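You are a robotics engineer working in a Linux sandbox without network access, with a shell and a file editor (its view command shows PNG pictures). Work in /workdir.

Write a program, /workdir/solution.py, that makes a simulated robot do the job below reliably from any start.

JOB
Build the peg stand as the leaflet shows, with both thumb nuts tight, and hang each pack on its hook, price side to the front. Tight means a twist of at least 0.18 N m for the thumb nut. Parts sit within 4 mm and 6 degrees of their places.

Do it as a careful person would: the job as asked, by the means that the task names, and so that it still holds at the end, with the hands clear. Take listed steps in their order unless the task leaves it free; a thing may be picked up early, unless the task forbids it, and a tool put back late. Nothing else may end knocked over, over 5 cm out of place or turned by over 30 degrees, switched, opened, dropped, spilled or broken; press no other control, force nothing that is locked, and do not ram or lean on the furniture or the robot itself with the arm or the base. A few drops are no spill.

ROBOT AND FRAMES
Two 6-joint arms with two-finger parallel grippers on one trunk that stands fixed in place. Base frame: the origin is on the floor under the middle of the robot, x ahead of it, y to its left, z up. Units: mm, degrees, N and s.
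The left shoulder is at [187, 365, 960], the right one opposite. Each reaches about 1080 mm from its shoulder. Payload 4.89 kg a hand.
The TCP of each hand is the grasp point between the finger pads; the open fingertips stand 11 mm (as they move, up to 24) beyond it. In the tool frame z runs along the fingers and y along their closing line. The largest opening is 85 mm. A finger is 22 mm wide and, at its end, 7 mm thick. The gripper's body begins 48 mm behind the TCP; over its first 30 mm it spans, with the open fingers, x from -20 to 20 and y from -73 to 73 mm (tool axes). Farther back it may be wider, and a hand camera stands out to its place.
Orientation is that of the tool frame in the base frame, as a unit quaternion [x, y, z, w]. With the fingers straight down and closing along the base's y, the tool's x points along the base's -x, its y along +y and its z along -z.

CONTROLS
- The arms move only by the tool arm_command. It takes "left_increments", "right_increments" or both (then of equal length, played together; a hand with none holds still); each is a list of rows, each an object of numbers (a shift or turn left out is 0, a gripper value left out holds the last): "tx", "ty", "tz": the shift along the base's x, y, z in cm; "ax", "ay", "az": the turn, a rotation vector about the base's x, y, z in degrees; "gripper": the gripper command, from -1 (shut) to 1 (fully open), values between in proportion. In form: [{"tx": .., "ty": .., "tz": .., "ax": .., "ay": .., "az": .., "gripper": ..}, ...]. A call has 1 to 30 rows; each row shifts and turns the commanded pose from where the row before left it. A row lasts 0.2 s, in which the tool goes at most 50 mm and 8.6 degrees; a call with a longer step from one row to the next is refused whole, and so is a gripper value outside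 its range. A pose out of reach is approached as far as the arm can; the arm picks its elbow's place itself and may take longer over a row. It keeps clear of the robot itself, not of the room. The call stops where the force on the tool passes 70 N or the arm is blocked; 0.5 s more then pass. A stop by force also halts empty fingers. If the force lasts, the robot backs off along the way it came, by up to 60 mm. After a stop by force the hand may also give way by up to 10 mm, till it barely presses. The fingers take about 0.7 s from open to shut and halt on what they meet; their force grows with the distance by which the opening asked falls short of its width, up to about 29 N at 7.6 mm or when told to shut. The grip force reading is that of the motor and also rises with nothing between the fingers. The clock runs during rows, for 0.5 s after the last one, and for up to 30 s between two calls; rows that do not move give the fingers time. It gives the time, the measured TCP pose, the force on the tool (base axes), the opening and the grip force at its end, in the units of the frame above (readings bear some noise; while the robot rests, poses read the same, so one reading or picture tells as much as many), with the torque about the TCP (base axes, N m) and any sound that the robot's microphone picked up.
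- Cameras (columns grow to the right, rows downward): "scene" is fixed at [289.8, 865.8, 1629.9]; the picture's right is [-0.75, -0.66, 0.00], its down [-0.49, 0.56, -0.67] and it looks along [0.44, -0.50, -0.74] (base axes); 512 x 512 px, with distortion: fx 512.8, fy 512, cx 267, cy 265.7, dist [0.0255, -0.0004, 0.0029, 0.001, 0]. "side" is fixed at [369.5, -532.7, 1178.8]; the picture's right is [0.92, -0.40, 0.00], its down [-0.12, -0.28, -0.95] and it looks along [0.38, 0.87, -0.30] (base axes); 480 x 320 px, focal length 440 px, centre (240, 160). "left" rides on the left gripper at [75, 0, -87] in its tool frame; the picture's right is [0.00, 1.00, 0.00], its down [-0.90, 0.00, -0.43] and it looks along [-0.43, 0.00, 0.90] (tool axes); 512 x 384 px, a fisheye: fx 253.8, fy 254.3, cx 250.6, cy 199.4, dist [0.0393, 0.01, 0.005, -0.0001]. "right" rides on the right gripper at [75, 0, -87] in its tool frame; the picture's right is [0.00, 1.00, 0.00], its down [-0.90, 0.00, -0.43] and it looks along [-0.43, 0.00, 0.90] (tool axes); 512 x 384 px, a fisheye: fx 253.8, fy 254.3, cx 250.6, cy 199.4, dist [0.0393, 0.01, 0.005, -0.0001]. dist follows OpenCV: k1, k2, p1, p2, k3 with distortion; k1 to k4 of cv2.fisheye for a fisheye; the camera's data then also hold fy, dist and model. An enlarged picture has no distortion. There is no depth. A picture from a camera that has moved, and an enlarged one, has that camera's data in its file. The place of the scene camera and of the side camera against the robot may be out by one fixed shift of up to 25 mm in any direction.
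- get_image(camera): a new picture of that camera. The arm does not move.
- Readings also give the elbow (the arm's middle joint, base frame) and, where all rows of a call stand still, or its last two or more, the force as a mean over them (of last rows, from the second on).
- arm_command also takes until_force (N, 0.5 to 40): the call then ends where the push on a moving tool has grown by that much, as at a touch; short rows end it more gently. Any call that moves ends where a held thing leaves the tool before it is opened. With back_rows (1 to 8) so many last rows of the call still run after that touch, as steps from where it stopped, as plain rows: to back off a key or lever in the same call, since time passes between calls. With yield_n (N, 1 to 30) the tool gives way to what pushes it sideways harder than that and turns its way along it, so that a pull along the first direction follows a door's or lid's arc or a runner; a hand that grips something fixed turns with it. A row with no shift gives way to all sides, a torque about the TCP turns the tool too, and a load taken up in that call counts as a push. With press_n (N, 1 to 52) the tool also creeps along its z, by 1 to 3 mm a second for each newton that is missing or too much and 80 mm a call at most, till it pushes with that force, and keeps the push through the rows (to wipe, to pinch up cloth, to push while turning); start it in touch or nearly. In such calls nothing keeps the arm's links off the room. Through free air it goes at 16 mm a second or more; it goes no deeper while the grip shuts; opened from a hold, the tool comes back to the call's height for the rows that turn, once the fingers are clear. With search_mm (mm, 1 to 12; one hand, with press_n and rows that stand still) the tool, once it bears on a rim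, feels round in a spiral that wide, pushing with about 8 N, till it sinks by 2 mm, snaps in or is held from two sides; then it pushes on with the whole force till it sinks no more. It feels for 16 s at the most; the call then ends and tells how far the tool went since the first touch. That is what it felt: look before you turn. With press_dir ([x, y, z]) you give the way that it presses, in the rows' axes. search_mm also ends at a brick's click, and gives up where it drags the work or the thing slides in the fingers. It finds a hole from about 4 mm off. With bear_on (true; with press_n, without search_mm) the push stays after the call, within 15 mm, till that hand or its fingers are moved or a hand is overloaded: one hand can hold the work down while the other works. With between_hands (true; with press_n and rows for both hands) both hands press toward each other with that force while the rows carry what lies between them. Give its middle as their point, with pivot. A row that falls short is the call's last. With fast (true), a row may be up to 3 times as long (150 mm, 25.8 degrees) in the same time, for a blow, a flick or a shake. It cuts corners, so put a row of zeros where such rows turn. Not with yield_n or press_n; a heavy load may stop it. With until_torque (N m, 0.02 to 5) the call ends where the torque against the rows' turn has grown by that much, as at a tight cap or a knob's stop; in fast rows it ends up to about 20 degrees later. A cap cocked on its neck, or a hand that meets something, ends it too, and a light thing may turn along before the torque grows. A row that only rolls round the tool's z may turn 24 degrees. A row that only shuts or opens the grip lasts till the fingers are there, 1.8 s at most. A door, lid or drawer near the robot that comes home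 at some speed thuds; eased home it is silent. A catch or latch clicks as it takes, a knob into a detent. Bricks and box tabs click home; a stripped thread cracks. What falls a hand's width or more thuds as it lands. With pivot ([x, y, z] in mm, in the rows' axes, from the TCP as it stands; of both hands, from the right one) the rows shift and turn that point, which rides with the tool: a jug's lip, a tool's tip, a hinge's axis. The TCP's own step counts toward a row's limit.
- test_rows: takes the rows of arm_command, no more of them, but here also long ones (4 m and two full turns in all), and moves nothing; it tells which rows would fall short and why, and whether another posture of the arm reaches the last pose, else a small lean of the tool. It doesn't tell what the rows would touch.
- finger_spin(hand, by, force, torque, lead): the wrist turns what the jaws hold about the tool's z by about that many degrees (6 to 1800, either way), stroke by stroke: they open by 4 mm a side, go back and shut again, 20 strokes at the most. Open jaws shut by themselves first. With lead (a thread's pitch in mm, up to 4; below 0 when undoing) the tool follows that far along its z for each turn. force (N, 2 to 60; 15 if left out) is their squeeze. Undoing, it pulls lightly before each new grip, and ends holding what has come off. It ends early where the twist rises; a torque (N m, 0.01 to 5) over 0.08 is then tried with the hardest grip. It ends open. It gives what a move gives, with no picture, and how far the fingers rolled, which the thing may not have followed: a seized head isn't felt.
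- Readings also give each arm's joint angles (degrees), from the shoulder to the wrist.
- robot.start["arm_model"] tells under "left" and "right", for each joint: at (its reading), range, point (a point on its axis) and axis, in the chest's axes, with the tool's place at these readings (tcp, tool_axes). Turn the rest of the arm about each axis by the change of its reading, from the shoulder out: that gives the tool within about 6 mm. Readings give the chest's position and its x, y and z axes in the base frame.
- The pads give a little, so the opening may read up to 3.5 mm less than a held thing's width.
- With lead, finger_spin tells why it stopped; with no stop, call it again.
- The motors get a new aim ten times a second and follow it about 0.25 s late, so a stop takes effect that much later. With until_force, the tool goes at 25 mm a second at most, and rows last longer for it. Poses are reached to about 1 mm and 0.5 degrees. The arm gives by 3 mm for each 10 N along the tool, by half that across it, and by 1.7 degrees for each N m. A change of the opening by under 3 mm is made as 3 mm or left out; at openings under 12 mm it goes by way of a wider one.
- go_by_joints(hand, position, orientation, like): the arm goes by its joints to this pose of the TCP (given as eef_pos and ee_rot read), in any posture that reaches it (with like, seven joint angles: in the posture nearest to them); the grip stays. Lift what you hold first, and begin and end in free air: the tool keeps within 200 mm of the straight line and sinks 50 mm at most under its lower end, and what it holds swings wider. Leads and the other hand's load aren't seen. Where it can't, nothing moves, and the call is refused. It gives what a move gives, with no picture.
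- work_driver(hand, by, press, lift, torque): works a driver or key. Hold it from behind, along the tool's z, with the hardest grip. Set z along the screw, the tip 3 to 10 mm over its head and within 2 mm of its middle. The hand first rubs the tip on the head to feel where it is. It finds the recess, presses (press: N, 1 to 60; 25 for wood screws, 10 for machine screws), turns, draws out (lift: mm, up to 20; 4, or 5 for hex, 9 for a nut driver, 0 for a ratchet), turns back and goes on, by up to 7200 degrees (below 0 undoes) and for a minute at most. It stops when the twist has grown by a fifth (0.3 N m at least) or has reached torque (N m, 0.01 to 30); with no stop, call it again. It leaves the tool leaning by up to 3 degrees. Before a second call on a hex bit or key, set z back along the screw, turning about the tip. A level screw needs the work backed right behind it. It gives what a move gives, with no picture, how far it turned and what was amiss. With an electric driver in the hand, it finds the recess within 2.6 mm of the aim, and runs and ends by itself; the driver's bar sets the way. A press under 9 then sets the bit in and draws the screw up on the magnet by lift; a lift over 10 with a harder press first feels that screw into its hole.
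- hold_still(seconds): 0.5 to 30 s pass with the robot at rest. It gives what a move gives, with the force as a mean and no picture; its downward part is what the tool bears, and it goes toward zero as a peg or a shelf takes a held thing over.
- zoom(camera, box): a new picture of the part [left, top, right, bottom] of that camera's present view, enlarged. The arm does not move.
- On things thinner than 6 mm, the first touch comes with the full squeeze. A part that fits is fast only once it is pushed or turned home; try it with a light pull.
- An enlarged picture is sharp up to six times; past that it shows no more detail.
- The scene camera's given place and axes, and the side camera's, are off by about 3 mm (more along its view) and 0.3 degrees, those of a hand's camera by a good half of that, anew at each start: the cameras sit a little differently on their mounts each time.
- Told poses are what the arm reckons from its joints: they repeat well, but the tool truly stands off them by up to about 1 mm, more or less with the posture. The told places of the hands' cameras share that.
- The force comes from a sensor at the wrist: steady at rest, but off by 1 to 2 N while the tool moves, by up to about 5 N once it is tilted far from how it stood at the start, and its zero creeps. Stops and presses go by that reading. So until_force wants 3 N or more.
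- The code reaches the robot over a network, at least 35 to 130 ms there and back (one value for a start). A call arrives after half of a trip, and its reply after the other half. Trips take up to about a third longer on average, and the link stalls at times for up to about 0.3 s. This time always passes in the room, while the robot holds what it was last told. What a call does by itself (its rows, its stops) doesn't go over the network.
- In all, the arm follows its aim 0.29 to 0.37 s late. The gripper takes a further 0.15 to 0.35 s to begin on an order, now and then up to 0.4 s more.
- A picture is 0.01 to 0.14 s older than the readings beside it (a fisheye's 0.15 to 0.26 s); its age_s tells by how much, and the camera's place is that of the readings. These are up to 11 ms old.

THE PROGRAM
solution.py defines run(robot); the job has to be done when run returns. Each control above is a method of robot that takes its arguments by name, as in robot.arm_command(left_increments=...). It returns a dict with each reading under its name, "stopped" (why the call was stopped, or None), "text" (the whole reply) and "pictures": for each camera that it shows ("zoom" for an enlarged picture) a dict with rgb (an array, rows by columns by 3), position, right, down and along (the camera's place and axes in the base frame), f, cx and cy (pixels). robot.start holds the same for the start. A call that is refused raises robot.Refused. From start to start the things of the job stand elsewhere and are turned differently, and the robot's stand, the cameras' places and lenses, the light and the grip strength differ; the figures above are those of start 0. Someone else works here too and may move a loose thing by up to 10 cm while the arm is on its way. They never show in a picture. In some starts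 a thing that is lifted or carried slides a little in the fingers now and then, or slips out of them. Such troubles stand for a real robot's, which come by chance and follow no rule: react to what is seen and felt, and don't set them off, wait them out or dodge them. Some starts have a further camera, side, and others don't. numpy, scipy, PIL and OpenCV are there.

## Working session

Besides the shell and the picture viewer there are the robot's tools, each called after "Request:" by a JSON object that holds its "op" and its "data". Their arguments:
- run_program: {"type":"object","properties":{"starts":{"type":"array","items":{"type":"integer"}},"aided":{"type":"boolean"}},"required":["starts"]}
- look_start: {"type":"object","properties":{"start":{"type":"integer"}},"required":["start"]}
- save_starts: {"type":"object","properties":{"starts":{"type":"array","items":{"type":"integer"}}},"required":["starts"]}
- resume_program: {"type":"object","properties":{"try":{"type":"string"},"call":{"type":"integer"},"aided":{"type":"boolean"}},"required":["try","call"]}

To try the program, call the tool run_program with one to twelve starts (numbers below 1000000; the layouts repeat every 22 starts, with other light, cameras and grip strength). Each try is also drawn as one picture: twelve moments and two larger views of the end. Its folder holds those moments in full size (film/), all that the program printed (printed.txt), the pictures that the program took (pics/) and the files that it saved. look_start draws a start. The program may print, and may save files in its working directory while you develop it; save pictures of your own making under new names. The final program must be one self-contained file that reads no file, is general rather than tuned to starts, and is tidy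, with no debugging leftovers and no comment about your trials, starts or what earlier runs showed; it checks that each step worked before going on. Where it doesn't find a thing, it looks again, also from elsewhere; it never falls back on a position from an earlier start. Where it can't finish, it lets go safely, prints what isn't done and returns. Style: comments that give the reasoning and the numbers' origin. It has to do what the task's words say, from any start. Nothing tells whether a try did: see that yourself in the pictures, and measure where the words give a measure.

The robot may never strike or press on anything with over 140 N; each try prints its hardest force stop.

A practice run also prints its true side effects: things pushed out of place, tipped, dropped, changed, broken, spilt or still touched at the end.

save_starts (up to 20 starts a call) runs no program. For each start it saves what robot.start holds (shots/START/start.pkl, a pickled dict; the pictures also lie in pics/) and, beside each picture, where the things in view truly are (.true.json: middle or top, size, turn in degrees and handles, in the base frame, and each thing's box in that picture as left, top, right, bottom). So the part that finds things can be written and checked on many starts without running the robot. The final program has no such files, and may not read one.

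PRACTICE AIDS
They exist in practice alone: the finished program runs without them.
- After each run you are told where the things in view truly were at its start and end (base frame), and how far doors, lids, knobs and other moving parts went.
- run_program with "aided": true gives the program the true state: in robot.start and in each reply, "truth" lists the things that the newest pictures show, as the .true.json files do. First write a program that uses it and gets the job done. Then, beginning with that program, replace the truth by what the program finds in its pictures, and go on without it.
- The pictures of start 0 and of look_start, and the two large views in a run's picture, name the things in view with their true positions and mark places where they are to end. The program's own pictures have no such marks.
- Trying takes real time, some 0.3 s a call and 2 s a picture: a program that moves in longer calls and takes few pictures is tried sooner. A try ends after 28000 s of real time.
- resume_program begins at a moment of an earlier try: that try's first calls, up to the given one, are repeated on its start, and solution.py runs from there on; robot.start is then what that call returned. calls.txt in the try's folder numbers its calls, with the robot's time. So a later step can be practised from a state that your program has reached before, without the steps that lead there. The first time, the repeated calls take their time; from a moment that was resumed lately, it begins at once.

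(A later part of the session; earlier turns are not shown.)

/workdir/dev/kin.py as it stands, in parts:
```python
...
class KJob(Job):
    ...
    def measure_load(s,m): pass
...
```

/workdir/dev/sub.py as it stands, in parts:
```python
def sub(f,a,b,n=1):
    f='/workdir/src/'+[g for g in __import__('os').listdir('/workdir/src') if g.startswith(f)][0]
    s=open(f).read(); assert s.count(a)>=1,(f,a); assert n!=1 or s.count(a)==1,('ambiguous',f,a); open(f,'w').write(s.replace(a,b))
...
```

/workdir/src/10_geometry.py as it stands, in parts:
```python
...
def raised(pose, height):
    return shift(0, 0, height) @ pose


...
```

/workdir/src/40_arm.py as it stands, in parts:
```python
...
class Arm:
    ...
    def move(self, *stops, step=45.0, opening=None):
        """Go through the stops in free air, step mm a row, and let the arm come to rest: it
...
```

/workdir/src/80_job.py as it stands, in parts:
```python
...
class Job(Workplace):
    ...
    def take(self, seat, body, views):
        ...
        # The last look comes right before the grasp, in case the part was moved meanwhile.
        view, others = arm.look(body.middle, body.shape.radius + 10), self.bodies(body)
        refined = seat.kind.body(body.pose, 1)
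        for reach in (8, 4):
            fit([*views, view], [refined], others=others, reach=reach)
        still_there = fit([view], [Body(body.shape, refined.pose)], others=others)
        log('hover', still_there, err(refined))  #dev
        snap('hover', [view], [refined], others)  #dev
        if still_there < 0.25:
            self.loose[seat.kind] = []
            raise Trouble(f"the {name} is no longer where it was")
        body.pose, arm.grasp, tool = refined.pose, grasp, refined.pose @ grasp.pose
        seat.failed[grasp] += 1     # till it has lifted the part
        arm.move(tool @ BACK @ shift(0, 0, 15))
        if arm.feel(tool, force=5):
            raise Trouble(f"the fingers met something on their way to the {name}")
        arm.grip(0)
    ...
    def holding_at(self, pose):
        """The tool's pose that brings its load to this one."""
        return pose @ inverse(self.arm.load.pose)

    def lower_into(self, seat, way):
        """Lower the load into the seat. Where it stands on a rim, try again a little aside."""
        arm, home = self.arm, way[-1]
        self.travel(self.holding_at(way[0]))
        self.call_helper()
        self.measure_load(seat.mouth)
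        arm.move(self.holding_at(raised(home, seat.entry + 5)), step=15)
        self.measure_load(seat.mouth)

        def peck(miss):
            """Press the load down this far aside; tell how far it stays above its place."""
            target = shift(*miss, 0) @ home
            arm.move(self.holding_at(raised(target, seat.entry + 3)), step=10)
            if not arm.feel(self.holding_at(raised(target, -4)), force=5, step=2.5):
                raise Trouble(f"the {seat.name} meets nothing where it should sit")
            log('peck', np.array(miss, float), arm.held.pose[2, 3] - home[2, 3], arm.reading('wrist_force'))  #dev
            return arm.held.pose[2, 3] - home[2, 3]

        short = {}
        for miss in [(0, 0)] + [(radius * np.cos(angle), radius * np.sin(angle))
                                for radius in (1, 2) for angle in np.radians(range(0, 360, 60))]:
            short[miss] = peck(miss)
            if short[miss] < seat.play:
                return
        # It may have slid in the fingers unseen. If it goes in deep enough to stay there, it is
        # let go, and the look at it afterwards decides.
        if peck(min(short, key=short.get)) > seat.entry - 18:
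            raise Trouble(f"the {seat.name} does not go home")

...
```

```bash
cd /workdir && cat src/10_geometry.py src/30_vision.py
```

```text
import collections
import contextlib
import copy
import functools
import itertools

import cv2
import numpy as np
from scipy.spatial.transform import Rotation


# ----------------------------------------------------------------------------------------------
# Geometry. Lengths are in mm, angles in degrees, and a pose is a 4 x 4 matrix.
# ----------------------------------------------------------------------------------------------

X, Y, Z = np.eye(3)


def unit(v):
    v = np.asarray(v, float)
    return v / np.linalg.norm(v)


def shift(*v):
    pose = np.eye(4)
    pose[:3, 3] = np.ravel(v)
    return pose


def raised(pose, height):
    return shift(0, 0, height) @ pose


def turn(axis, degrees=1.0):
    """The rotation by the rotation vector axis * degrees."""
    pose = np.eye(4)
    pose[:3, :3] = cv2.Rodrigues(np.radians(np.asarray(axis, float) * degrees))[0]
    return pose


def frame(origin, z, y):
    """The pose at origin whose z is as given and whose y is as near to the given one as may be."""
    z = unit(z)
    y = unit(y - np.dot(y, z) * z)
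    pose = shift(origin)
    pose[:3, :3] = np.column_stack([np.cross(y, z), y, z])
    return pose


def inverse(pose):
    back = np.eye(4)
    back[:3, :3] = pose[:3, :3].T
    back[:3, 3] = -pose[:3, :3].T @ pose[:3, 3]
    return back


def apply(pose, points):
    return np.asarray(points, float) @ pose[:3, :3].T + pose[:3, 3]


def place(pose):
    return pose[:3, 3].copy()


def axis_of(pose, index):
    return pose[:3, index].copy()


def rotation_between(start, end):
    """The rotation vector, in base axes and degrees, that turns start's axes into end's."""
    return Rotation.from_matrix(end[:3, :3] @ start[:3, :3].T).as_rotvec(degrees=True)


def angle_between(a, b):
    return np.degrees(np.arccos(np.clip(np.dot(unit(a), unit(b)), -1, 1)))


def distance(a, b):
    return np.linalg.norm(place(a) - place(b))


def step_between(start, end):
    """The shift and the rotation vector from start to end, in start's axes."""
    return np.r_[place(inverse(start) @ end), rotation_between(np.eye(4), inverse(start) @ end)]


def heading(vector):
    return np.degrees(np.arctan2(vector[1], vector[0]))


def grid(*axes):
    return np.array(list(itertools.product(*axes)), float)


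class Solid:
    """A box, or a cylinder along its own z, given by its pose and half sizes."""

    def __init__(self, pose, half, round_=False):
        self.pose, self.back = pose, inverse(pose)
        self.half, self.round = np.asarray(half, float), round_

    def depth(self, points):
        """How far the points lie outside (negative: inside)."""
        local = apply(self.back, points)
        if self.round:
            out = np.stack([np.hypot(local[..., 0], local[..., 1]) - self.half[0],
                            np.abs(local[..., 2]) - self.half[2]], axis=-1)
        else:
            out = np.abs(local) - self.half
        return np.linalg.norm(np.maximum(out, 0), axis=-1) + np.minimum(out.max(axis=-1), 0)

    def hides(self, points, eye, grow):
        """Which lines from the points to the eye pass through the solid, grown by some mm."""
        start = apply(self.back, points)
        way = apply(self.back, eye) - start
        way[np.abs(way) < 1e-9] = 1e-9
        half = self.half + grow
        ends = (-half - start) / way, (half - start) / way
        enter, leave = np.minimum(*ends).max(axis=1), np.maximum(*ends).min(axis=1)
        if self.round:
            a = (way[:, :2] ** 2).sum(axis=1)
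            b = (way[:, :2] * start[:, :2]).sum(axis=1)
            square = b * b - a * ((start[:, :2] ** 2).sum(axis=1) - half[0] ** 2)
            root = np.sqrt(np.maximum(square, 0))
            enter, leave = np.maximum(enter, (-b - root) / a), np.minimum(leave, (-b + root) / a)
        return (enter < leave) & (leave > 0) & (leave < 1)

    def skin(self, spacing):
        """Points spread over the surface, for clearance checks."""
        points = grid(*(np.linspace(-h, h, int(np.ceil(2 * h / spacing)) + 1) for h in self.half))
        points = points[(np.abs(points) >= self.half - 1e-6).any(axis=1)]
        if self.round:
            radius = np.maximum(np.hypot(points[:, 0], points[:, 1]), self.half[0])
            points[:, :2] *= (self.half[0] / radius)[:, None]
        return apply(self.pose, points)


def box(x, y, z):
    """The box over these three ranges."""
    limits = np.sort([x, y, z], axis=1)
    return Solid(shift(limits.mean(axis=1)), np.ptp(limits, axis=1) / 2)


def rod(start, end, radius):
    start, end = np.asarray(start, float), np.asarray(end, float)
    side = X if abs(unit(end - start)[0]) < 0.5 else Y
    return Solid(frame((start + end) / 2, end - start, side),
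                 (radius, radius, np.linalg.norm(end - start) / 2), True)


def loop(corners):
    """The closed polygon through the corners, as a polyline."""
    return np.array(list(corners) + [corners[0]], float)


def circle(middle, normal, radius):
    pose = frame(middle, normal, X if abs(unit(normal)[0]) < 0.5 else Y)
    angles = np.linspace(0, 2 * np.pi, 49)
    return apply(pose, radius * np.column_stack([np.cos(angles), np.sin(angles), 0 * angles]))


def prism(profile, index, low, high):
    """The edges of a polygon drawn out from low to high along the axis with this index."""
    ends = [np.insert(np.array(profile, float), index, level, axis=1) for level in (low, high)]
    return [loop(end) for end in ends] + [np.array(pair) for pair in zip(*ends)]


def rectangle(a, b):
    return [(a[0], b[0]), (a[1], b[0]), (a[1], b[1]), (a[0], b[1])]


def points_along(line, spacing):
    """Evenly spread points on a polyline, each followed by the tangent there."""
    steps = line[1:] - line[:-1]
    lengths = np.linalg.norm(steps, axis=1)
    run = np.cumsum(lengths)
    count = max(1, round(run[-1] / spacing))
    at = (np.arange(count) + 0.5) * run[-1] / count
    piece = np.searchsorted(run, at)
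    tangents = steps[piece] / lengths[piece, None]
    return np.hstack([line[piece + 1] + tangents * (at - run[piece])[:, None], tangents])


class Shape:
    """A part: solids, which hide and block things, and the edges that a camera sees on it.

    The outlines of round solids depend on the viewpoint and are added for each view.
    """

    def __init__(self, solids, edges=(), spacing=6):
        self.solids, self.edges = list(solids), list(edges)
        self.skin = np.vstack([solid.skin(spacing) for solid in self.solids])
        self.middle = (self.skin.min(axis=0) + self.skin.max(axis=0)) / 2
        self.radius = np.linalg.norm(self.skin - self.middle, axis=1).max()
        self.centres = np.array([place(solid.pose) for solid in self.solids])
        self.radii = np.array([np.linalg.norm(solid.half) + 2 for solid in self.solids])

    @functools.lru_cache(maxsize=None)
    def fixed_points(self, spacing):
        return [points_along(line, spacing) for line in self.edges]

    def edge_points(self, eye, spacing):
        """Points along all edges with their tangents, for an eye given in the part's frame."""
        pieces = list(self.fixed_points(1.25 ** round(np.log(spacing) / np.log(1.25))))
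        for solid in self.solids:
            flat, (radius, _, half) = apply(solid.back, eye)[:2], solid.half
            if solid.round and np.linalg.norm(flat) > radius:
                swing = np.arccos(radius / np.linalg.norm(flat))
                for angle in np.arctan2(flat[1], flat[0]) + np.array([-swing, swing]):
                    x, y = radius * np.cos(angle), radius * np.sin(angle)
                    pieces.append(points_along(apply(solid.pose, [(x, y, -half), (x, y, half)]),
                                               spacing))
        return np.hsplit(np.vstack(pieces), 2)


class Adjustable:
    """Something whose pose the pictures may correct. slack tells how far it may be from the first
    guess, along and about the axes of the pivot, which is given in its own frame."""

    def __init__(self, pose, slack, pivot):
        self.pose, self.guess, self.slack, self.pivot = pose, pose, np.array(slack, float), pivot

    def stepped(self, step):
        return self.guess @ self.pivot @ shift(step[:3]) @ turn(step[3:]) @ inverse(self.pivot)

    @property
    def step(self):
        return step_between(self.guess @ self.pivot, self.pose @ self.pivot)


class Body(Adjustable):
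    """A shape at a pose. support is the share of its edges that the pictures confirmed; merit
    also weighs in its colour."""

    def __init__(self, shape, pose, slack=(0,) * 6, pivot=None):
        super().__init__(pose, slack, shift(shape.middle) if pivot is None else pivot)
        self.shape, self.support, self.merit = shape, 0.0, 0.0

    @property
    def middle(self):
        return apply(self.pose, self.shape.middle)

    def at(self, *point):
        return apply(self.pose, point)

    def loosened(self, *slack):
        return Body(self.shape, self.pose, slack)

    def hides(self, points, eye, grow):
        back = inverse(self.pose)
        points, eye = apply(back, points), apply(back, eye)
        rays = (points - eye) / np.linalg.norm(points - eye, axis=1, keepdims=True)
        centres = self.shape.centres - eye
        ahead = (rays @ centres.T).max(axis=0, initial=0)
        hidden = np.zeros(len(points), bool)
        for index in np.flatnonzero((centres ** 2).sum(axis=1) - ahead ** 2 < self.shape.radii ** 2):
            hidden |= self.shape.solids[index].hides(points, eye, grow)
        return hidden

    def gap(self, points, limit):
        """The least distance from the points to the body, or limit if that is smaller."""
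        points = points[np.linalg.norm(points - self.middle, axis=1) < self.shape.radius + limit]
        if not len(points):
            return limit
        local = apply(inverse(self.pose), points)
        return min(limit, *(solid.depth(local).min() for solid in self.shape.solids))


# ----------------------------------------------------------------------------------------------
# Vision. A part is found by laying its edges over a picture and moving it till they meet edges
# there. That needs no fixed colour or brightness, and the same code serves all parts and cameras.
# ----------------------------------------------------------------------------------------------

# A hand's camera sits about 2 mm and 0.2 degrees off its told place, says the robot's data.
MOUNT_SLACK = (2.0, 2.0, 3.5, 0.25, 0.25, 0.25)


class Mount(Adjustable):
    """What is learnt about a camera: the correction to its told pose, in its own frame, and the
    colour in which it shows grey."""

    def __init__(self):
        super().__init__(np.eye(4), MOUNT_SLACK, np.eye(4))
        self.grey = np.ones(3)


class View:
    """A picture with its camera, and the bodies (hands, mostly) that may be in the way."""

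    def __init__(self, picture, mount, blockers=()):
        self.rgb, self.mount, self.blockers = np.asarray(picture["rgb"]), mount, list(blockers)
        self.told = frame(picture["position"], picture["along"], np.array(picture["down"]))
        self.focal = np.array([picture["f"], picture.get("fy", picture["f"])])
        self.centre = np.array([picture["cx"], picture["cy"]])
        self.fisheye = picture["dist"] if picture.get("model") == "fisheye" else None
        self.size = np.array(self.rgb.shape[1::-1])
        self.unclaimed = np.ones(self.rgb.shape[:2], np.uint8)

    @property
    def pose(self):
        return self.told @ self.mount.pose

    def project(self, points, pose=None):
        local = apply(inverse(self.pose if pose is None else pose), points)
        if self.fisheye is None:
            return self.centre + self.focal * local[..., :2] / np.maximum(local[..., 2:], 1e-3)
        aside = np.maximum(np.linalg.norm(local[..., :2], axis=-1, keepdims=True), 1e-9)
        angle = np.arctan2(aside, local[..., 2:])
        bent = angle * (1 + sum(k * angle ** (2 * i + 2) for i, k in enumerate(self.fisheye)))
        return self.centre + self.focal * local[..., :2] * bent / aside

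    def on_plane(self, pixels, point, normal=Z):
        """Where the lines of sight through the pixels meet a plane."""
        flat = (np.atleast_2d(pixels) - self.centre) / self.focal
        if self.fisheye is not None:
            flat = cv2.fisheye.undistortPoints(flat[None], np.eye(3), np.array(self.fisheye))[0]
        rays = np.column_stack([flat, np.ones(len(flat))]) @ self.pose[:3, :3].T
        eye = place(self.pose)
        return eye + rays * (np.dot(point - eye, normal) / (rays @ normal))[:, None]

    def pixel_size(self, point):
        return np.linalg.norm(point - place(self.pose)) / self.focal[0]

    def inside(self, pixels, border=3):
        return ((pixels >= border) & (pixels < self.size - 1 - border)).all(axis=-1)

    def hidden(self, points, bodies=(), grow=-0.12):
        """Which points the blockers or the given bodies cover. A body is taken a little smaller
        than it is, or it would cover its own edges."""
        eye, hidden = place(self.pose), np.zeros(len(points), bool)
        for body in self.blockers:
            hidden |= body.hides(points, eye, 0.8)
        for body in bodies:
            hidden |= body.hides(points, eye, grow)
        return hidden

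    def smooth(self, blur):
        """Brightness and two colour channels, scaled so that the grain has a slope of 1."""
        picture = cv2.cvtColor(self.rgb, cv2.COLOR_RGB2YCrCb).astype(np.float32)
        picture = cv2.GaussianBlur(picture, (0, 0), blur)
        slopes = np.hypot(*np.gradient(picture, axis=(0, 1)))[::3, ::3]
        # Most of any picture is plain, so the lower quartile shows the grain alone.
        return picture / np.float32(np.percentile(slopes, 25, axis=(0, 1)) + 0.12 / blur)

    @functools.lru_cache(maxsize=18)
    def edginess(self, blur):
        """For 12 directions, from -100 to 100: how surely an edge runs across it at each pixel.

        Six times the grain counts half, so a faint edge counts and a glaring one does not outvote
        the rest. Print and clutter change both along and across, and so cancel.
        """
        v, u = np.gradient(self.smooth(blur), axis=(0, 1))
        uu, uv, vv = (np.einsum("ijk,ijk->ij", *pair) for pair in ((u, u), (u, v), (v, v)))
        sure = np.zeros((12, *uu.shape), np.int8)
        for index, angle in enumerate(np.radians(np.arange(12) * 15, dtype=np.float32)):
            power = np.cos(angle) ** 2 * uu + np.sin(2 * angle) * uv + np.sin(angle) ** 2 * vv
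            sure[index, 1:-1, 1:-1] = (100 * power / (power + 36))[1:-1, 1:-1]
        return (sure - np.roll(sure, 6, axis=0)) * self.unclaimed.astype(np.int8)

    def blind_to(self, bodies):
        """The same view without the edges of these bodies, so that no other can claim them."""
        view = copy.copy(self)
        view.unclaimed = self.unclaimed.copy()
        for body in bodies:
            points = apply(body.pose, self.edges(body, [b for b in bodies if b is not body], 3)[0])
            for point, pixel in zip(points, np.round(self.project(points)).astype(int)):
                cv2.circle(view.unclaimed, pixel, round(2.5 / self.pixel_size(point)), 0, -1)
        return view

    def mask(self, colour):
        return colour_mask(self.rgb / self.mount.grey, colour)

    def pixels_of(self, points, bodies=()):
        """Which points are in plain view, and their rows and columns."""
        pixels = self.project(points)
        shown = self.inside(pixels) & ~self.hidden(points, bodies)
        return shown, tuple(np.round(pixels[shown]).astype(int).T[::-1])

    def edges(self, body, others, pixels_apart):
        """The body's visible edge points, in its own frame, and their normals in the picture."""
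        skin = apply(body.pose, body.shape.skin[::7])
        skin = skin[self.inside(self.project(skin), -30)]
        if not len(skin):
            return np.zeros((0, 3)), np.zeros((0, 2))
        local, tangents = body.shape.edge_points(apply(inverse(body.pose), place(self.pose)),
                                                 pixels_apart * self.pixel_size(skin.mean(axis=0)))
        pixels = self.project(apply(body.pose, local))
        keep = self.inside(pixels)
        keep[keep] = ~self.hidden(apply(body.pose, local[keep]), [body, *others])
        local, tangents, pixels = local[keep], tangents[keep], pixels[keep]
        along = self.project(apply(body.pose, local + 0.01 * tangents)) - pixels
        along /= np.maximum(np.linalg.norm(along, axis=1, keepdims=True), 1e-12)
        return local, along[:, ::-1] * (-1, 1)


def colour_mask(balanced, colour):
    """Where a picture has the colour. Hue and colourfulness are taken from the ratios of the
    channels, which do not change with the brightness."""
    red, green, blue = np.log(cv2.GaussianBlur(balanced, (0, 0), 1.0) + 6).transpose(2, 0, 1)
    tint = red - (green + blue) / 2, (green - blue) * 0.866
    hue, spread, least, most = colour
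    return ((np.abs((heading(tint) - hue + 180) % 360 - 180) <= spread)
            & (least <= np.hypot(*tint)) & (np.hypot(*tint) < most))


def sample(picture, pixels):
    """The picture's values at pixels of any array shape, interpolated."""
    flat = np.asarray(pixels, np.float32).reshape(-1, 2)
    padded = np.zeros((-(-len(flat) // 1024) * 1024, 2), np.float32)
    padded[:len(flat)] = flat
    values = cv2.remap(picture, padded.reshape(-1, 1024, 2), None, cv2.INTER_LINEAR,
                       borderMode=cv2.BORDER_REPLICATE)
    return values.reshape(len(padded), -1)[:len(flat)].reshape(np.shape(pixels)[:-1] + (-1,))


def match(views, body, moves, step, others=()):
    """For each of the moves, which lie step mm apart: how well the body's edges then meet those
    of some enlarged pictures, from about 0 to 1."""
    total, count = np.zeros(len(moves)), 25     # so that a few lucky points score little
    for view in views:
        blur = float(2 ** np.clip(np.round(np.log2(step / 2 / view.pixel_size(body.middle))), 0, 3))
        local, normals = view.edges(body, others, 3 + 2 * blur)
        direction = np.round(heading(normals.T) / 15).astype(int) % 12
        # At most 16 points for each direction, so that a long part's ends have their say.
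        keep = [index for group in (np.flatnonzero(direction == way) for way in range(12))
                for index in group[::len(group) // 16 + 1]]
        if keep:
            points = np.float32(apply(inverse(view.pose) @ body.pose, local[keep]))
            x, y, z = np.float32(moves @ view.pose[:3, :3]).T[:, :, None] + points.T[:, None]
            u, v = (np.clip(aside / z * float(focal) + float(centre + 0.5), 0, size - 1).astype(int)
                    for aside, focal, centre, size in zip((x, y), view.focal, view.centre, view.size))
            total += view.edginess(blur)[direction[keep], v, u].sum(axis=1)
            count += len(keep)
    return total / count / 100


def search(views, body, reach, axes=(X, Y, Z), turns=(0 * Z,), others=(), steps=8):
    """Try the body on a grid, reach mm to each side along the axes, and turned at its pivot by
    each of the rotation vectors. Moves it to the best place, or to the nearer of two that are
    nearly as good, and gives the score."""
    spots = grid(*[np.linspace(-1, 1, 2 * steps + 1)] * len(axes))
    moves, pivot, best = reach * spots @ np.array(axes), place(body.pose @ body.pivot), (-1, None)
    for vector, size in zip(turns, np.linalg.norm(turns, axis=1)):
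        pose = shift(pivot) @ turn(vector) @ shift(-pivot) @ body.pose
        scores = (match(views, Body(body.shape, pose), moves, reach / steps, others)
                  - 0.02 * (np.linalg.norm(spots, axis=1) + size / max(1, np.abs(turns).max())))
        if scores.max() > best[0]:
            best = scores.max(), shift(moves[scores.argmax()]) @ pose
    body.pose = best[1]
    return best[0]


def nearest_edges(view, pixels, normals, reach):
    """For each pixel, how far along its normal the likeliest edge lies, and how clear it is.

    Rounded corners and shadows lay further edges beside the true ones. So all pixels first vote
    on one shift of the whole outline, and each then takes the clearest edge near that.
    """
    offsets = np.arange(-1.5 * reach - 5, 1.5 * reach + 5.1, 0.5)
    along = normals[:, ::-1] * (-1, 1)
    spots = (pixels[:, None, None] + offsets[:, None, None] * normals[:, None, None]
             + np.array([-2.5, 0, 2.5])[:, None] * along[:, None, None])
    profiles = sample(view.smooth(1.0), spots).mean(axis=2)
    change = np.linalg.norm(profiles[:, 4:] - profiles[:, :-4], axis=2) / 2
    before, here, after = change[:, :-2], change[:, 1:-1], change[:, 2:]
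    offsets, rows, width = offsets[3:-3], np.arange(len(pixels)), max(1.5, reach / 4)
    rival = 0.5 * here.max(axis=1, keepdims=True)
    clear = here ** 2 / (here ** 2 + rival ** 2 + 25.0) * ((here >= before) & (here > after))

    shifts = grid(*[np.linspace(-reach, reach, 17)] * 2)
    shifts = shifts[np.linalg.norm(shifts, axis=1) <= reach]
    spread = cv2.GaussianBlur(clear, (0, 1), 2 * width)
    votes = spread[rows, np.round(2 * (shifts @ normals.T - offsets[0])).astype(int)].sum(axis=1)
    expected = normals @ shifts[np.argmax(votes * (1 - 0.1 * (shifts ** 2).sum(axis=1) / reach ** 2))]

    score = clear * np.exp(-0.5 * ((offsets - expected[:, None]) / width) ** 2)
    pick = rows, np.argmax(score, axis=1)
    curve = np.minimum(before[pick] - 2 * here[pick] + after[pick], -1e-6)
    fine = np.clip(0.5 * (before[pick] - after[pick]) / curve, -0.5, 0.5)
    return offsets[pick[1]] + 0.5 * fine, score[pick] / 0.8 * sample(view.unclaimed, pixels)[:, 0]


def fit(views, bodies, mounts=(), others=(), reach=5.0):
    """Move the bodies and the mounts, each within its slack, till the edges meet the pictures'.

    reach is how many pixels off they may be at first. Gives the least of the bodies' supports.
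    """
    free = [thing for thing in (*bodies, *mounts) if thing.slack.any()]
    slack = np.concatenate([thing.slack for thing in free] or [[]])
    steps = np.concatenate([thing.step for thing in free] or [[]])
    for round_, span in enumerate(np.r_[np.geomspace(reach, 1.5, 6), 1.5, 1.5]):
        if round_ % 3 == 0:
            seen = [(view, body, *view.edges(body, [b for b in (*bodies, *others) if b is not body],
                                             6)) for view in views for body in bodies]
            seen = [entry for entry in seen if len(entry[2])]
        # The unknowns are in units of the slack. The pull back to the first guess fades for one
        # that is far out, so that a real slide in one direction is not spread over the others.
        moved = steps / np.where(slack, slack, np.inf)
        pull = 1 / (1 + (moved / 3) ** 2)
        matrix, vector = np.diag(pull), -pull * moved
        votes = {body: [np.zeros(3)] for body in bodies}
        for view, body, local, normals in seen:
            pixels = view.project(apply(body.pose, local))
            miss, clear = nearest_edges(view, pixels, normals, span)
            # Rounded corners put real edges some 0.3 mm off the model's.
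            unsure = 0.5 + 0.3 / view.pixel_size(apply(body.pose, local.mean(axis=0)))
            votes[body].append(clear * (np.abs(miss) < 0.5 + 1.3 * unsure))
            effect = np.zeros((len(local), len(slack)))
            for index in np.flatnonzero(slack):
                thing, first = free[index // 6], index - index % 6
                if thing in (body, view.mount):
                    pose = thing.stepped(steps[first:first + 6]
                                         + 0.01 * slack[index] * np.eye(6)[index % 6])
                    new = (view.project(apply(pose, local)) if thing is body
                           else view.project(apply(body.pose, local), view.told @ pose))
                    effect[:, index] = 100 * ((new - pixels) * normals).sum(axis=1)
            # Points on one edge err alike, so a whole outline counts as 30 points at the most.
            weight = clear / (1 + (miss / span) ** 2) / unsure ** 2 * min(1, 30 / len(local))
            matrix = matrix + effect.T @ (weight[:, None] * effect)
            vector = vector + effect.T @ (weight * miss)
        steps = steps + slack * np.linalg.solve(matrix, vector)
        for index, thing in enumerate(free):
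            thing.pose = thing.stepped(steps[6 * index:6 * index + 6])
    for body in bodies:
        body.support = np.concatenate(votes[body]).mean()
    return min(body.support for body in bodies)
```

```bash
cd /workdir && cat src/50_finding.py; cat dev/log.py; cat dev/quiet.py; cat dev/sub.py; cat dev/build.sh; cat dev/res.sh
```

```text
# ----------------------------------------------------------------------------------------------
# Finding the parts among everything else on the table.
# ----------------------------------------------------------------------------------------------

def spot_foot(view):
    """The foot in a wide picture, or None: a light plate whose known size tells its distance."""
    grey = cv2.GaussianBlur(cv2.cvtColor(view.rgb, cv2.COLOR_RGB2GRAY), (0, 0), 1.0)
    eye, found = place(view.pose), []
    for level in np.percentile(grey, range(35, 96, 6)):
        # The opening parts the plate from a rail that touches it.
        light = cv2.morphologyEx((grey > level).astype(np.uint8), cv2.MORPH_OPEN, np.ones((9, 9)))
        for outline in cv2.findContours(light, cv2.RETR_LIST, cv2.CHAIN_APPROX_NONE)[0]:
            flat = view.on_plane(outline[:, 0].astype(float), eye - 400 * Z)[:, :2]
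            middle, sides, angle = cv2.minAreaRect(flat.astype(np.float32))
            if (min(sides) < 60 or not 2.0 < max(sides) / min(sides) < 2.7
                    or cv2.contourArea(flat.astype(np.float32)) < 0.8 * np.prod(sides)):
                continue
            middle = eye + (np.r_[middle, eye[2] - 400] - eye) * 300 / max(sides)
            if any(np.linalg.norm(middle - other.middle) < 25 and other.support > 0.6
                   for other in found):
                continue
            for yaw in angle + 90 * (sides[0] > sides[1]) + np.array([0, 180]):
                pose = shift(middle) @ turn(Z, yaw) @ shift(37.5, 0, -PLATE_TOP)
                found.append(Body(FOOT, pose, (10, 10, 15, 0, 0, 2)))
                fit([view], found[-1:], reach=5)
    return max((foot for foot in found if foot.support > 0.4), key=lambda foot: foot.support,
               default=None)


# Colours as hue, spread of hue, and least and most colourfulness. Measured: the posts show 12
# degrees and 1.3, the packs 28 and 1.45, 102 and 0.7, -148 and 0.9; the wooden holders 38 and 0.8
# and the board 33 and 0.38.
RED, WOOD, BROWN = (9, 12, 0.6, 9), (38, 8, 0.58, 1.2), (33, 15, 0.22, 0.6)
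GREY, STEEL = (0, 180, 0, 0.25), (0, 180, 0, 0.55)      # steel mirrors the board
PACK_COLOURS = {"orange": (27, 8, 1.0, 9), "green": (102, 30, 0.35, 9), "blue": (-148, 25, 0.45, 9)}


def find_board(views, foot):
    """The room over the work board: the largest patch of brown about the foot."""
    cells = grid(range(-400, 400, 10), range(-800, 800, 10), [0])
    brown = np.zeros(len(cells), np.uint8)
    for view in views:
        shown, pixels = view.pixels_of(apply(foot.pose, cells))
        brown[shown] |= view.mask(BROWN)[pixels]
    brown = cv2.morphologyEx(brown.reshape(80, -1), cv2.MORPH_OPEN, np.ones((3, 3)))
    patches = cv2.connectedComponents(brown)[1].ravel()
    board = cells[patches == np.bincount(patches, patches > 0).argmax()]
    return Body(Shape([box(*np.percentile(board[:, :2], (0, 100), axis=0).T, (0, 250))], spacing=400),
                foot.pose)


def resting(shape, up, height=0.0):
    """The pose in which the shape's direction up points upward, with its lowest point at height."""
    pose = inverse(frame(shape.middle, up, Y if abs(unit(up)[1]) < 0.5 else X))
    return raised(pose, height - apply(pose, shape.skin)[:, 2].min())


class Kind:
    """What to look for: a shape, its colour, and the ways in which it may rest on the board.

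    symmetry: the turn about its z after which it is the same. rests: its poses over the board,
    first the one in which it comes. tilt: by how much it wobbles in them. anchor: a point that
    shows its colour from all sides. paint: points that have the colour; they lie inside a part
    that is all of one colour, or else on its surface, as do the plain ones. twins: the axes of
    the half turns that change its looks but little.
    """

    def __init__(self, name, shape, colour, symmetry, rests, tilt, anchor, paint, plain=(), twins=()):
        self.name, self.shape, self.colour, self.symmetry = name, shape, colour, symmetry
        self.rests, self.tilt, self.anchor = rests, tilt, anchor
        self.paint, self.plain = paint, np.reshape(plain, (-1, 3))
        self.twins = [shift(shape.middle) @ turn(axis, 180) @ shift(-shape.middle) for axis in twins]

    def body(self, pose, tilt):
        """A part of this kind that may be a little off in place, height and heading."""
        return Body(self.shape, pose, (3, 3, 4, tilt, tilt, 3),
                    inverse(pose) @ shift(apply(pose, self.shape.middle)))

    def likeness(self, views, body, others=()):
        """The share of the visible paint that has the colour, times that of the plain spots that
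        don't. Glare may halve a colour."""
        faded, share = tuple(np.multiply(self.colour, (1, 1.25, 0.5, 1))), 1.0
        others = [body, *others] if len(self.plain) else others
        for spots, painted in ((self.paint, True), (self.plain, False)):
            agree = [view.mask(faded)[view.pixels_of(apply(body.pose, spots), others)[1]] == painted
                     for view in views]
            share *= np.concatenate([[not painted], *agree]).mean()
        return share


def rests(shape, *ups):
    return [resting(shape, np.array(up, float)) for up in ups]


# A fallen post or rail often has one end on a socket or a holder, some 40 mm up.
POSTS = Kind("post", POST, RED, 90, rests(POST, Z, X, (1, 0, 0.2), (1, 0, -0.2)), 1, (0, 0, 110),
             grid((-5, 5), (-5, 5), range(10, 171, 10)))
RAILS = Kind("rail", RAIL, GREY, 180, rests(RAIL, Z, X), 0.2, (0, 37, 18),
             grid([0], range(-110, 111, 10), (10, 15)), twins=[Y])
NUTS = Kind("thumb nut", NUT, GREY, 1, rests(NUT, Z, -Z, X), 0.2, (0, 0, 12),
            grid(range(-8, 9, 4), range(-8, 9, 4), [10]), twins=[Y])
BARS = Kind("bar", BAR, WOOD, 180, rests(BAR, Z), 0.2, (0, 37, -20),
            grid([0], range(-90, 91, 10), [-20]))
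# Off its bar, the prong's weight tips a hook onto its end.
HOOKS = Kind("hook", HOOK, STEEL, 360,
             [shift(0, 0, BAR_HEIGHT),
              *rests(HOOK, (0.1, 0, 1), (0.12, 1, 0), (0.12, -1, 0), -X, (0.3, 0, -1))],
             1, (TAB_X, 0, -8), np.vstack([grid([TAB_X], (-6, 0, 6), (-18, -6, 6)),
                                           grid(range(-60, -9, 5), [0], [PRONG_Z])]))


def pack_kind(name):
    """The header is coloured on both sides, the margins under it on the price side alone."""
    margins = np.vstack([grid([0], (-22, 22), range(-34, -17, 4)),
                         grid([0], (-25, 25), range(-94, -17, 7))])
    paint = np.vstack([grid((-1, 1), (-22, -16, -10, 10, 16, 22), (-2, 3, 8)), margins - X])
    plain = np.vstack([margins + X, grid((-11, 11), (-8, 0, 8), (-66, -58, -50))])
    return Kind(f"{name} pack", PACK, PACK_COLOURS[name], 360,
                rests(PACK, Z, Y, (-1, 0, 1.5), *grid([-1], (0, -0.7, 0.7), (0, -0.4, 0.4))), 3,
                (0, 15, 3), paint, plain, (X, Y, Z))


PACKS = {name: pack_kind(name) for name in PACK_COLOURS}


def seed_pixels(view, colour, stride):
    """A grid of the pixels that have the colour."""
    mask = view.mask(colour)[::stride, ::stride]
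    if colour in (GREY, STEEL):     # so are the table and the plate, but they don't stand out
        small = cv2.blur(view.rgb, (stride, stride))[::stride, ::stride]
        mask = mask & (cv2.dilate(cv2.absdiff(small, cv2.medianBlur(small, 23)).max(axis=2), None) > 12)
    return float(stride) * np.argwhere(mask)[:, ::-1]


def leads(view, kind, poses, region, known):
    """Likely poses of the kind in one picture, each with a score. In each of the resting poses,
    its anchor is tried at all spots of its colour that no known body explains."""
    floor = region.pose[2, 3]
    pixels = seed_pixels(view, kind.colour, max(1, round(2.5 / view.pixel_size(
        view.on_plane(view.centre, floor * Z)[0]))))
    pixels = pixels[~view.hidden(view.on_plane(pixels, (floor + PLATE_TOP + 4) * Z), known, 3)]
    for rest in poses:
        anchor, skin = apply(rest, kind.anchor), apply(rest, kind.shape.skin)
        seeds = view.on_plane(pixels, (floor + anchor[2]) * Z)
        seeds = seeds[region.shape.solids[0].depth(apply(inverse(region.pose), seeds)) < 10]
        # From one turn to the next, the part's ends move by about 6 mm.
        yaws = np.arange(0, kind.symmetry if abs(rest[2, 2]) > 0.999 else 360,
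                         np.degrees(6 / np.hypot(*(skin - anchor).T[:2]).max()))
        # The taller the part, the faster its outline changes from place to place.
        cells = np.unique(seeds[:, :2] // (6000 / skin[:, 2].max()), axis=0, return_inverse=True)[1]
        for cell in np.unique(cells):
            spots = seeds[cells.ravel() == cell]
            middle = spots.mean(axis=0)
            turned = [shift(middle) @ turn(Z, yaw) @ shift(-anchor) @ rest for yaw in yaws]
            scores = np.array([match([view], Body(kind.shape, pose), spots - middle, 3)
                               for pose in turned])
            while scores.max() > 0.12:
                which, where = np.unravel_index(scores.argmax(), scores.shape)
                yield scores.max(), shift(spots[where] - middle) @ turned[which]
                scores[:, np.linalg.norm(spots - spots[where], axis=1) < 25] = 0


def settle(views, kind, pose, known, askew):
    """The part near this pose that fits the pictures best; its merit tells how well. It is taken
    to be turned over, or to lie askew where that is allowed, only if that fits clearly better."""
    def fitted(pose, tilt, axes, reaches, doubt):
        body = kind.body(pose, tilt)
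        for reach in reaches:       # the ends move by that much from one turn to the next
            turns = grid(*[(-1, 0, 1)] * len(axes)) @ axes * np.degrees(reach / kind.shape.radius)
            search(views, body, reach, turns=turns, others=known, steps=3)
        body = kind.body(body.pose, tilt)
        for reach in (8, 4):
            fit(views, [body], others=known, reach=reach)
        # Any picture has something that fits the one corner that shows of a hidden part.
        shown = sorted(view.pixels_of(apply(body.pose, kind.shape.skin), known)[0].mean()
                       for view in views)[-2:]
        body.merit = body.support * kind.likeness(views, body, known) * np.sqrt(np.mean(shown))
        return body.merit - doubt, body, tilt, doubt

    found = [fitted(pose, kind.tilt, [Z], (9, 4.5, 2.2), 0)]
    if askew:
        found.append(fitted(pose, 4, [X, Y, Z], (12, 9, 9, 4.5, 2.2), 0.04))
    _, best, tilt, doubt = max(found, key=lambda entry: entry[0])
    found += [fitted(best.pose @ twin, tilt, [Z], [3], doubt + 0.02) for twin in kind.twins]
    log('   settle', kind.name, [round(float(f[1].merit), 2) for f in found]) if len(views) < 4 else 0  #dev
    return max(found, key=lambda entry: entry[0])[1]


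def shortlist(views, shape, poses, known, count):
    """Those of the poses that match all views best once they are shifted a little, no two alike."""
    picked = []
    for body in sorted((Body(shape, pose) for pose in poses),
                       key=lambda body: -search(views, body, 7, others=known, steps=3)):
        skin = apply(body.pose, shape.skin)
        if all(np.linalg.norm(skin - apply(pose, shape.skin), axis=1).mean() > 8 for pose in picked):
            picked.append(body.pose)
    return picked[:count]


def hunt(views, kind, count, poses, region, known, hints=()):
    """Parts of the kind in the region, apart from the known bodies, the likeliest first: count
    of them should be there, resting in one of the poses or near one of the hints."""
    views = [view.blind_to(known) for view in views]
    ranked = sorted((lead for view in views for lead in leads(view, kind, poses, region, known)),
                    key=lambda lead: -lead[0])[:100 + 50 * len(poses)]
    tried = (shortlist(views, kind.shape, hints, known, 2 * count + 2)
             + shortlist(views, kind.shape, [pose for _, pose in ranked], known,
                         2 * count + 3 + len(poses)))
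    found = []
    for body in sorted((settle(views, kind, pose, known, len(poses) > 1) for pose in tried),
                       key=lambda body: -body.merit):
        # The table is 9 mm under the board, and a survey tells heights to about 7 mm.
        sunk = region.pose[2, 3] - apply(body.pose, kind.shape.skin)[:, 2].min()
        if body.merit > 0.25 and sunk < 16 and all(
                np.hypot(*(body.middle - other.middle)[:2]) > 25
                and other.gap(body.middle[None], 9) > 5 for other in found):
            found.append(body)
    return found


# In the leaflet's print the packs' colours are duller.
PRINTED = {"orange": (20, 12, 0.25, 9), "green": (115, 40, 0.13, 9), "blue": (-140, 25, 0.25, 9)}


def printed_masks(view):
    """Where light paper bears each of the packs' colours."""
    paper = np.percentile(view.rgb.reshape(-1, 3), 70, axis=0)
    light = cv2.blur(view.rgb[..., 1], (61, 61)) > 0.5 * paper[1]
    return {name: (colour_mask(view.rgb * paper.mean() / paper, colour) & light).astype(np.float32)
            for name, colour in PRINTED.items()}


def green_prints(masks):
    """The boxes (left, top, width, height) of the green patches, the largest first. Nothing in
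    the leaflet is green but the one pack."""
    joined = cv2.morphologyEx(masks["green"].astype(np.uint8), cv2.MORPH_CLOSE, np.ones((5, 5)))
    boxes = cv2.connectedComponentsWithStats(joined)[2][1:]
    return [found[:4] for found in sorted(boxes, key=lambda found: -found[4])[:3] if found[4] > 8]


def read_order(view, to_the_left):
    """The packs' colours from left to right in an enlarged part of the leaflet, or None.

    The three are drawn alike, evenly spaced in a row, and closer together than they are wide
    twice over; that tells them from the parts list and from the posts, which are orange too.
    """
    masks, scores = printed_masks(view), {}
    for left, top, width, height in green_prints(masks):
        if not 25 < width < 80:
            continue
        pattern = np.pad(masks["green"][top:top + height, left:left + width], 4)
        alike = {name: cv2.matchTemplate(np.pad(mask, 400), pattern, cv2.TM_CCOEFF_NORMED)
                 for name, mask in masks.items()}
        pitches = np.mgrid[-2 * width:2 * width, -2 * width:2 * width].reshape(2, -1).T
        lengths = np.linalg.norm(pitches, axis=1)
        pitches = pitches[(0.9 * width < lengths) & (lengths < 2 * width)
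                          & (pitches @ unit(to_the_left) < -0.6 * lengths)]
        for order in itertools.permutations(masks):
            spots = {name: (left + 396, top + 396) + (slot - order.index("green")) * pitches
                     for slot, name in enumerate(order)}
            score = np.min([alike[name][v, u] for name, spot in spots.items()
                            for u, v in [spot.T]], axis=0).max()
            scores[order] = max(score, scores.get(order, 0))
    ranked = sorted(scores, key=scores.get, reverse=True)
    log('order',[(o,round(float(scores[o]),2)) for o in ranked[:2]])  #dev
    return ranked[0] if ranked and scores[ranked[0]] > max(0.35, scores[ranked[1]] + 0.12) else None


# ---- dev logging
import time as _time
_DEV = {'link': None, 'calls': 0, 'n': 0}
np.set_printoptions(precision=1, suppress=True, linewidth=200)
def _fmt(a):
    if isinstance(a, (float, np.floating)): return f'{a:.2f}'
    if isinstance(a, np.ndarray) and a.shape == (4, 4):
        return f"{place(a)}r{Rotation.from_matrix(a[:3,:3]).as_rotvec(degrees=True)}"
    return str(a)
def log(*a):
    link = _DEV['link']
    t = link.readings.get('clock', 0) if link else 0
    print(f"[{_DEV['calls']} {t:.0f}s]", *map(_fmt, a), flush=True)
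_call = Link.call
def _logged_call(self, control, **arguments):
    _DEV['link'] = self; _DEV['calls'] += 1
    reply = _call(self, control, **arguments)
    if reply.get('stopped') and 'as much as was asked' not in reply['stopped']: log('STOP', reply['stopped'][:200])
    for line in reply.get('text', '').splitlines():
        if any(w in line.lower() for w in ('sound', 'thud', 'click', 'crack', 'microphone')): log('SOUND', line[:200])
    return reply
Link.call = _logged_call
_NAMES = {id(POST): 'post', id(RAIL): 'rail', id(NUT): 'nut', id(HOOK): 'hook', id(PACK): 'pack', id(FOOT): 'foot', id(BAR): 'bar'}
def err(body):
    link = _DEV['link']; T = [t for t in (link.readings.get('truth') or []) if _NAMES[id(body.shape)] in t['name'].split() and 'centre' in t] if link else []
    if not T: return f'{body.middle} m{body.merit:.2f} s{body.support:.2f}'
    t = min(T, key=lambda t: np.linalg.norm(body.middle - t['centre']))
    return f"{body.middle} m{body.merit:.2f} s{body.support:.2f} t{angle_between(axis_of(body.pose, 2), Z):.0f}/{t.get('tilt')} err{body.at(*_MID.get(id(body.shape), body.shape.middle)) - t['centre']}"
def snap(name, views, bodies, others=()):
    ims = []
    for v in views:
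        im = (255 * (v.rgb / 255.) ** 0.65).astype(np.uint8)
        for b in bodies:
            loc, n = v.edges(b, [o for o in (*bodies, *others) if o is not b], 6)
            for p in v.project(apply(b.pose, loc)):
                cv2.circle(im, tuple(np.round(p * 16).astype(int)), 10, (0, 255, 0), -1, cv2.LINE_AA, 4)
        ims.append(cv2.copyMakeBorder(im, 0, 512 - im.shape[0], 0, 512 - im.shape[1], cv2.BORDER_CONSTANT))
    import pickle
    pack = lambda b: (_NAMES.get(id(b.shape)) or getattr(b.shape, 'opening', 85), b.pose, b.guess, b.slack, b.pivot)
    pickle.dump(dict(views=[(v.told, v.focal, v.mount.pose, v.mount.grey, [pack(b) for b in v.blockers]) for v in views], bodies=[pack(b) for b in bodies], others=[pack(b) for b in others if b not in bodies],
                     truth=_DEV['link'].readings.get('truth')), open(f"o{_DEV['calls']:04d}_{name.replace(' ', '_')}.pkl", 'wb'))
    if ims: cv2.imwrite(f"o{_DEV['calls']:04d}_{name.replace(' ', '_')}.jpg", np.hstack(ims)[..., ::-1])
def checkpoint(job):
    import pickle
    bodies = lambda bs: [(b.pose, b.merit) for b in bs]
    st = dict(foot=job.foot.pose, mounts=[(a.mount.pose, a.mount.grey) for a in (job.arm, job.helper)], model=job.link.readings['arm_model'], order=[s.kind.name.split()[0] for s in job.seats[-3:]], bars=[b.pose for b in job.bars],
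              board=(job.board.pose, place(job.board.shape.solids[0].pose), job.board.shape.solids[0].half), strays=[k.name for k in job.strays], surveys=job.surveys,
              loose={k.name: bodies(bs) for k, bs in job.loose.items()},
              seats={s.name: (s.part and s.part.pose, s.done, s.stale, s.setbacks) for s in job.seats})
    if not job.arm.load: pickle.dump(st, open(f"state{_DEV['calls']:04d}.pkl", 'wb')); log('checkpoint')
def trace(e):
    if not isinstance(e, Trouble):
        import traceback; print('TRACE', ' < '.join(f"{f.name}:{f.line}"[:70] for f in traceback.extract_tb(e.__traceback__)[::-1][:3]))
def fallen(seat):
    return [([int(v) for v in t['centre']], t['yaw'], t['tilt']) for t in _DEV['link'].readings.get('truth') or [] if 'yaw' in t and _NAMES[id(seat.kind.shape)] in t['name'].split()]
_hand_shape = hand_shape
def hand_shape(opening):
    shape = _hand_shape(opening); shape.opening = opening
    return shape
_MID = {id(POST): (0, 0, 105.5), id(NUT): (0, 0, 9)}
def load_state(job, st):
    K = {k.name: k for k in SUPPLY}
    job.foot = Body(FOOT, st['foot']); job.bars = [Body(BAR, p) for p in st.get('bars', [])]; job.seats = plan_stand(job.foot, st['order']); job.surveys = st.get('surveys', 1)
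    pose, mid, half = st.get('board', (st['foot'], (-65, 0, 125), (160, 440, 125)))
    job.board = Body(Shape([Solid(shift(mid), half)], spacing=400), pose); job.strays = {K[n] for n in st.get('strays', [])}
    for a, (p, g) in zip((job.arm, job.helper), st['mounts']): a.mount.pose, a.mount.grey = p, g
    if isinstance(st['loose'], dict): job.loose = {K[n]: [_merited(Body(K[n].shape, p), m) for p, m in bs] for n, bs in st['loose'].items()}
    else:
        for n, p, _ in st['loose']: job.loose.setdefault(K[n], []).append(Body(K[n].shape, p))
    for s in job.seats:
        if s.name in st['seats']:
            p, s.done, s.stale, s.setbacks = (*st['seats'][s.name], False, 0)[:4]; s.part = None if p is None else Body(s.kind.shape, p)
    return job
def restore(robot, blob, calls):
    import pickle, base64
    st = pickle.loads(base64.b64decode(blob)); _DEV['calls'] = calls
    robot.start['arm_model'] = st['model']
    job = Job(robot); _DEV['link'] = job.link
    return load_state(job, st)
def _merited(b, m):
    b.merit = m
    return b
# dev: the full log goes to log.txt; printed.txt gets only what is notable
_logfile = open('log.txt', 'w')
_print = print
def print(*a, **k):
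    line = ' '.join(map(str, a)); _logfile.write(line + '\n'); _logfile.flush()
    if not line.startswith('[') or any(w in line for w in ('SLID', 'SOUND', 'stopover', 'FOOT')) or ('STOP' in line and 'torque grew' not in line): _print(line[:170], flush=True)
def sub(f,a,b,n=1):
    f='/workdir/src/'+[g for g in __import__('os').listdir('/workdir/src') if g.startswith(f)][0]
    s=open(f).read(); assert s.count(a)>=1,(f,a); assert n!=1 or s.count(a)==1,('ambiguous',f,a); open(f,'w').write(s.replace(a,b))
def cut(f,a,b,new):
    f='/workdir/src/'+[g for g in __import__('os').listdir('/workdir/src') if g.startswith(f)][0]
    s=open(f).read(); i=s.index(a); j=s.index(b,i); open(f,'w').write(s[:i]+new+s[j:])
#!/bin/bash
# build.sh final | dev [extra files]   (lines ending in #dev are dropped from the final build)
cd /workdir
if [ "$1" = final ]; then cat src/*.py | grep -v '#dev$' > solution.py; else shift; cat src/*.py dev/log.py "$@" > solution.py; fi
python3 -m py_compile solution.py && rm -rf __pycache__
#!/bin/bash
# res.sh RUNDIR CALL < body : dev build whose run() restores the checkpoint and runs the (indented) body with `job`
cd /workdir
{ echo "def run(robot):"; echo "    job = restore(robot, '$(base64 -w0 runs/$1/state$(printf %04d $2).pkl)', $2)"; cat; } > /tmp/res.py
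dev/build.sh dev /tmp/res.py
```

```bash
cd /workdir && python3 - <<'E'
exec(open('dev/sub.py').read())
sub('80', '''        arm.move(self.holding_at(raised(home, seat.entry + 5)), step=15)
        self.measure_load(seat.mouth)
''', '''        # 10 mm to spare either way: a slide along a plain part is hard to see.
        arm.move(self.holding_at(raised(home, seat.entry + 10)), step=15)
        self.measure_load(seat.mouth)
''')
sub('80', '''raised(target, seat.entry + 3)), step=10)''', '''raised(target, seat.entry + 10)), step=10)''')
sub('80', '''raised(target, -4)), force=5''', '''raised(target, -10)), force=5''')
sub('80', 'if still_there < 0.25:', 'if still_there < 0.3:')
E
dev/build.sh dev dev/quiet.py
```

```text
(no output)
```

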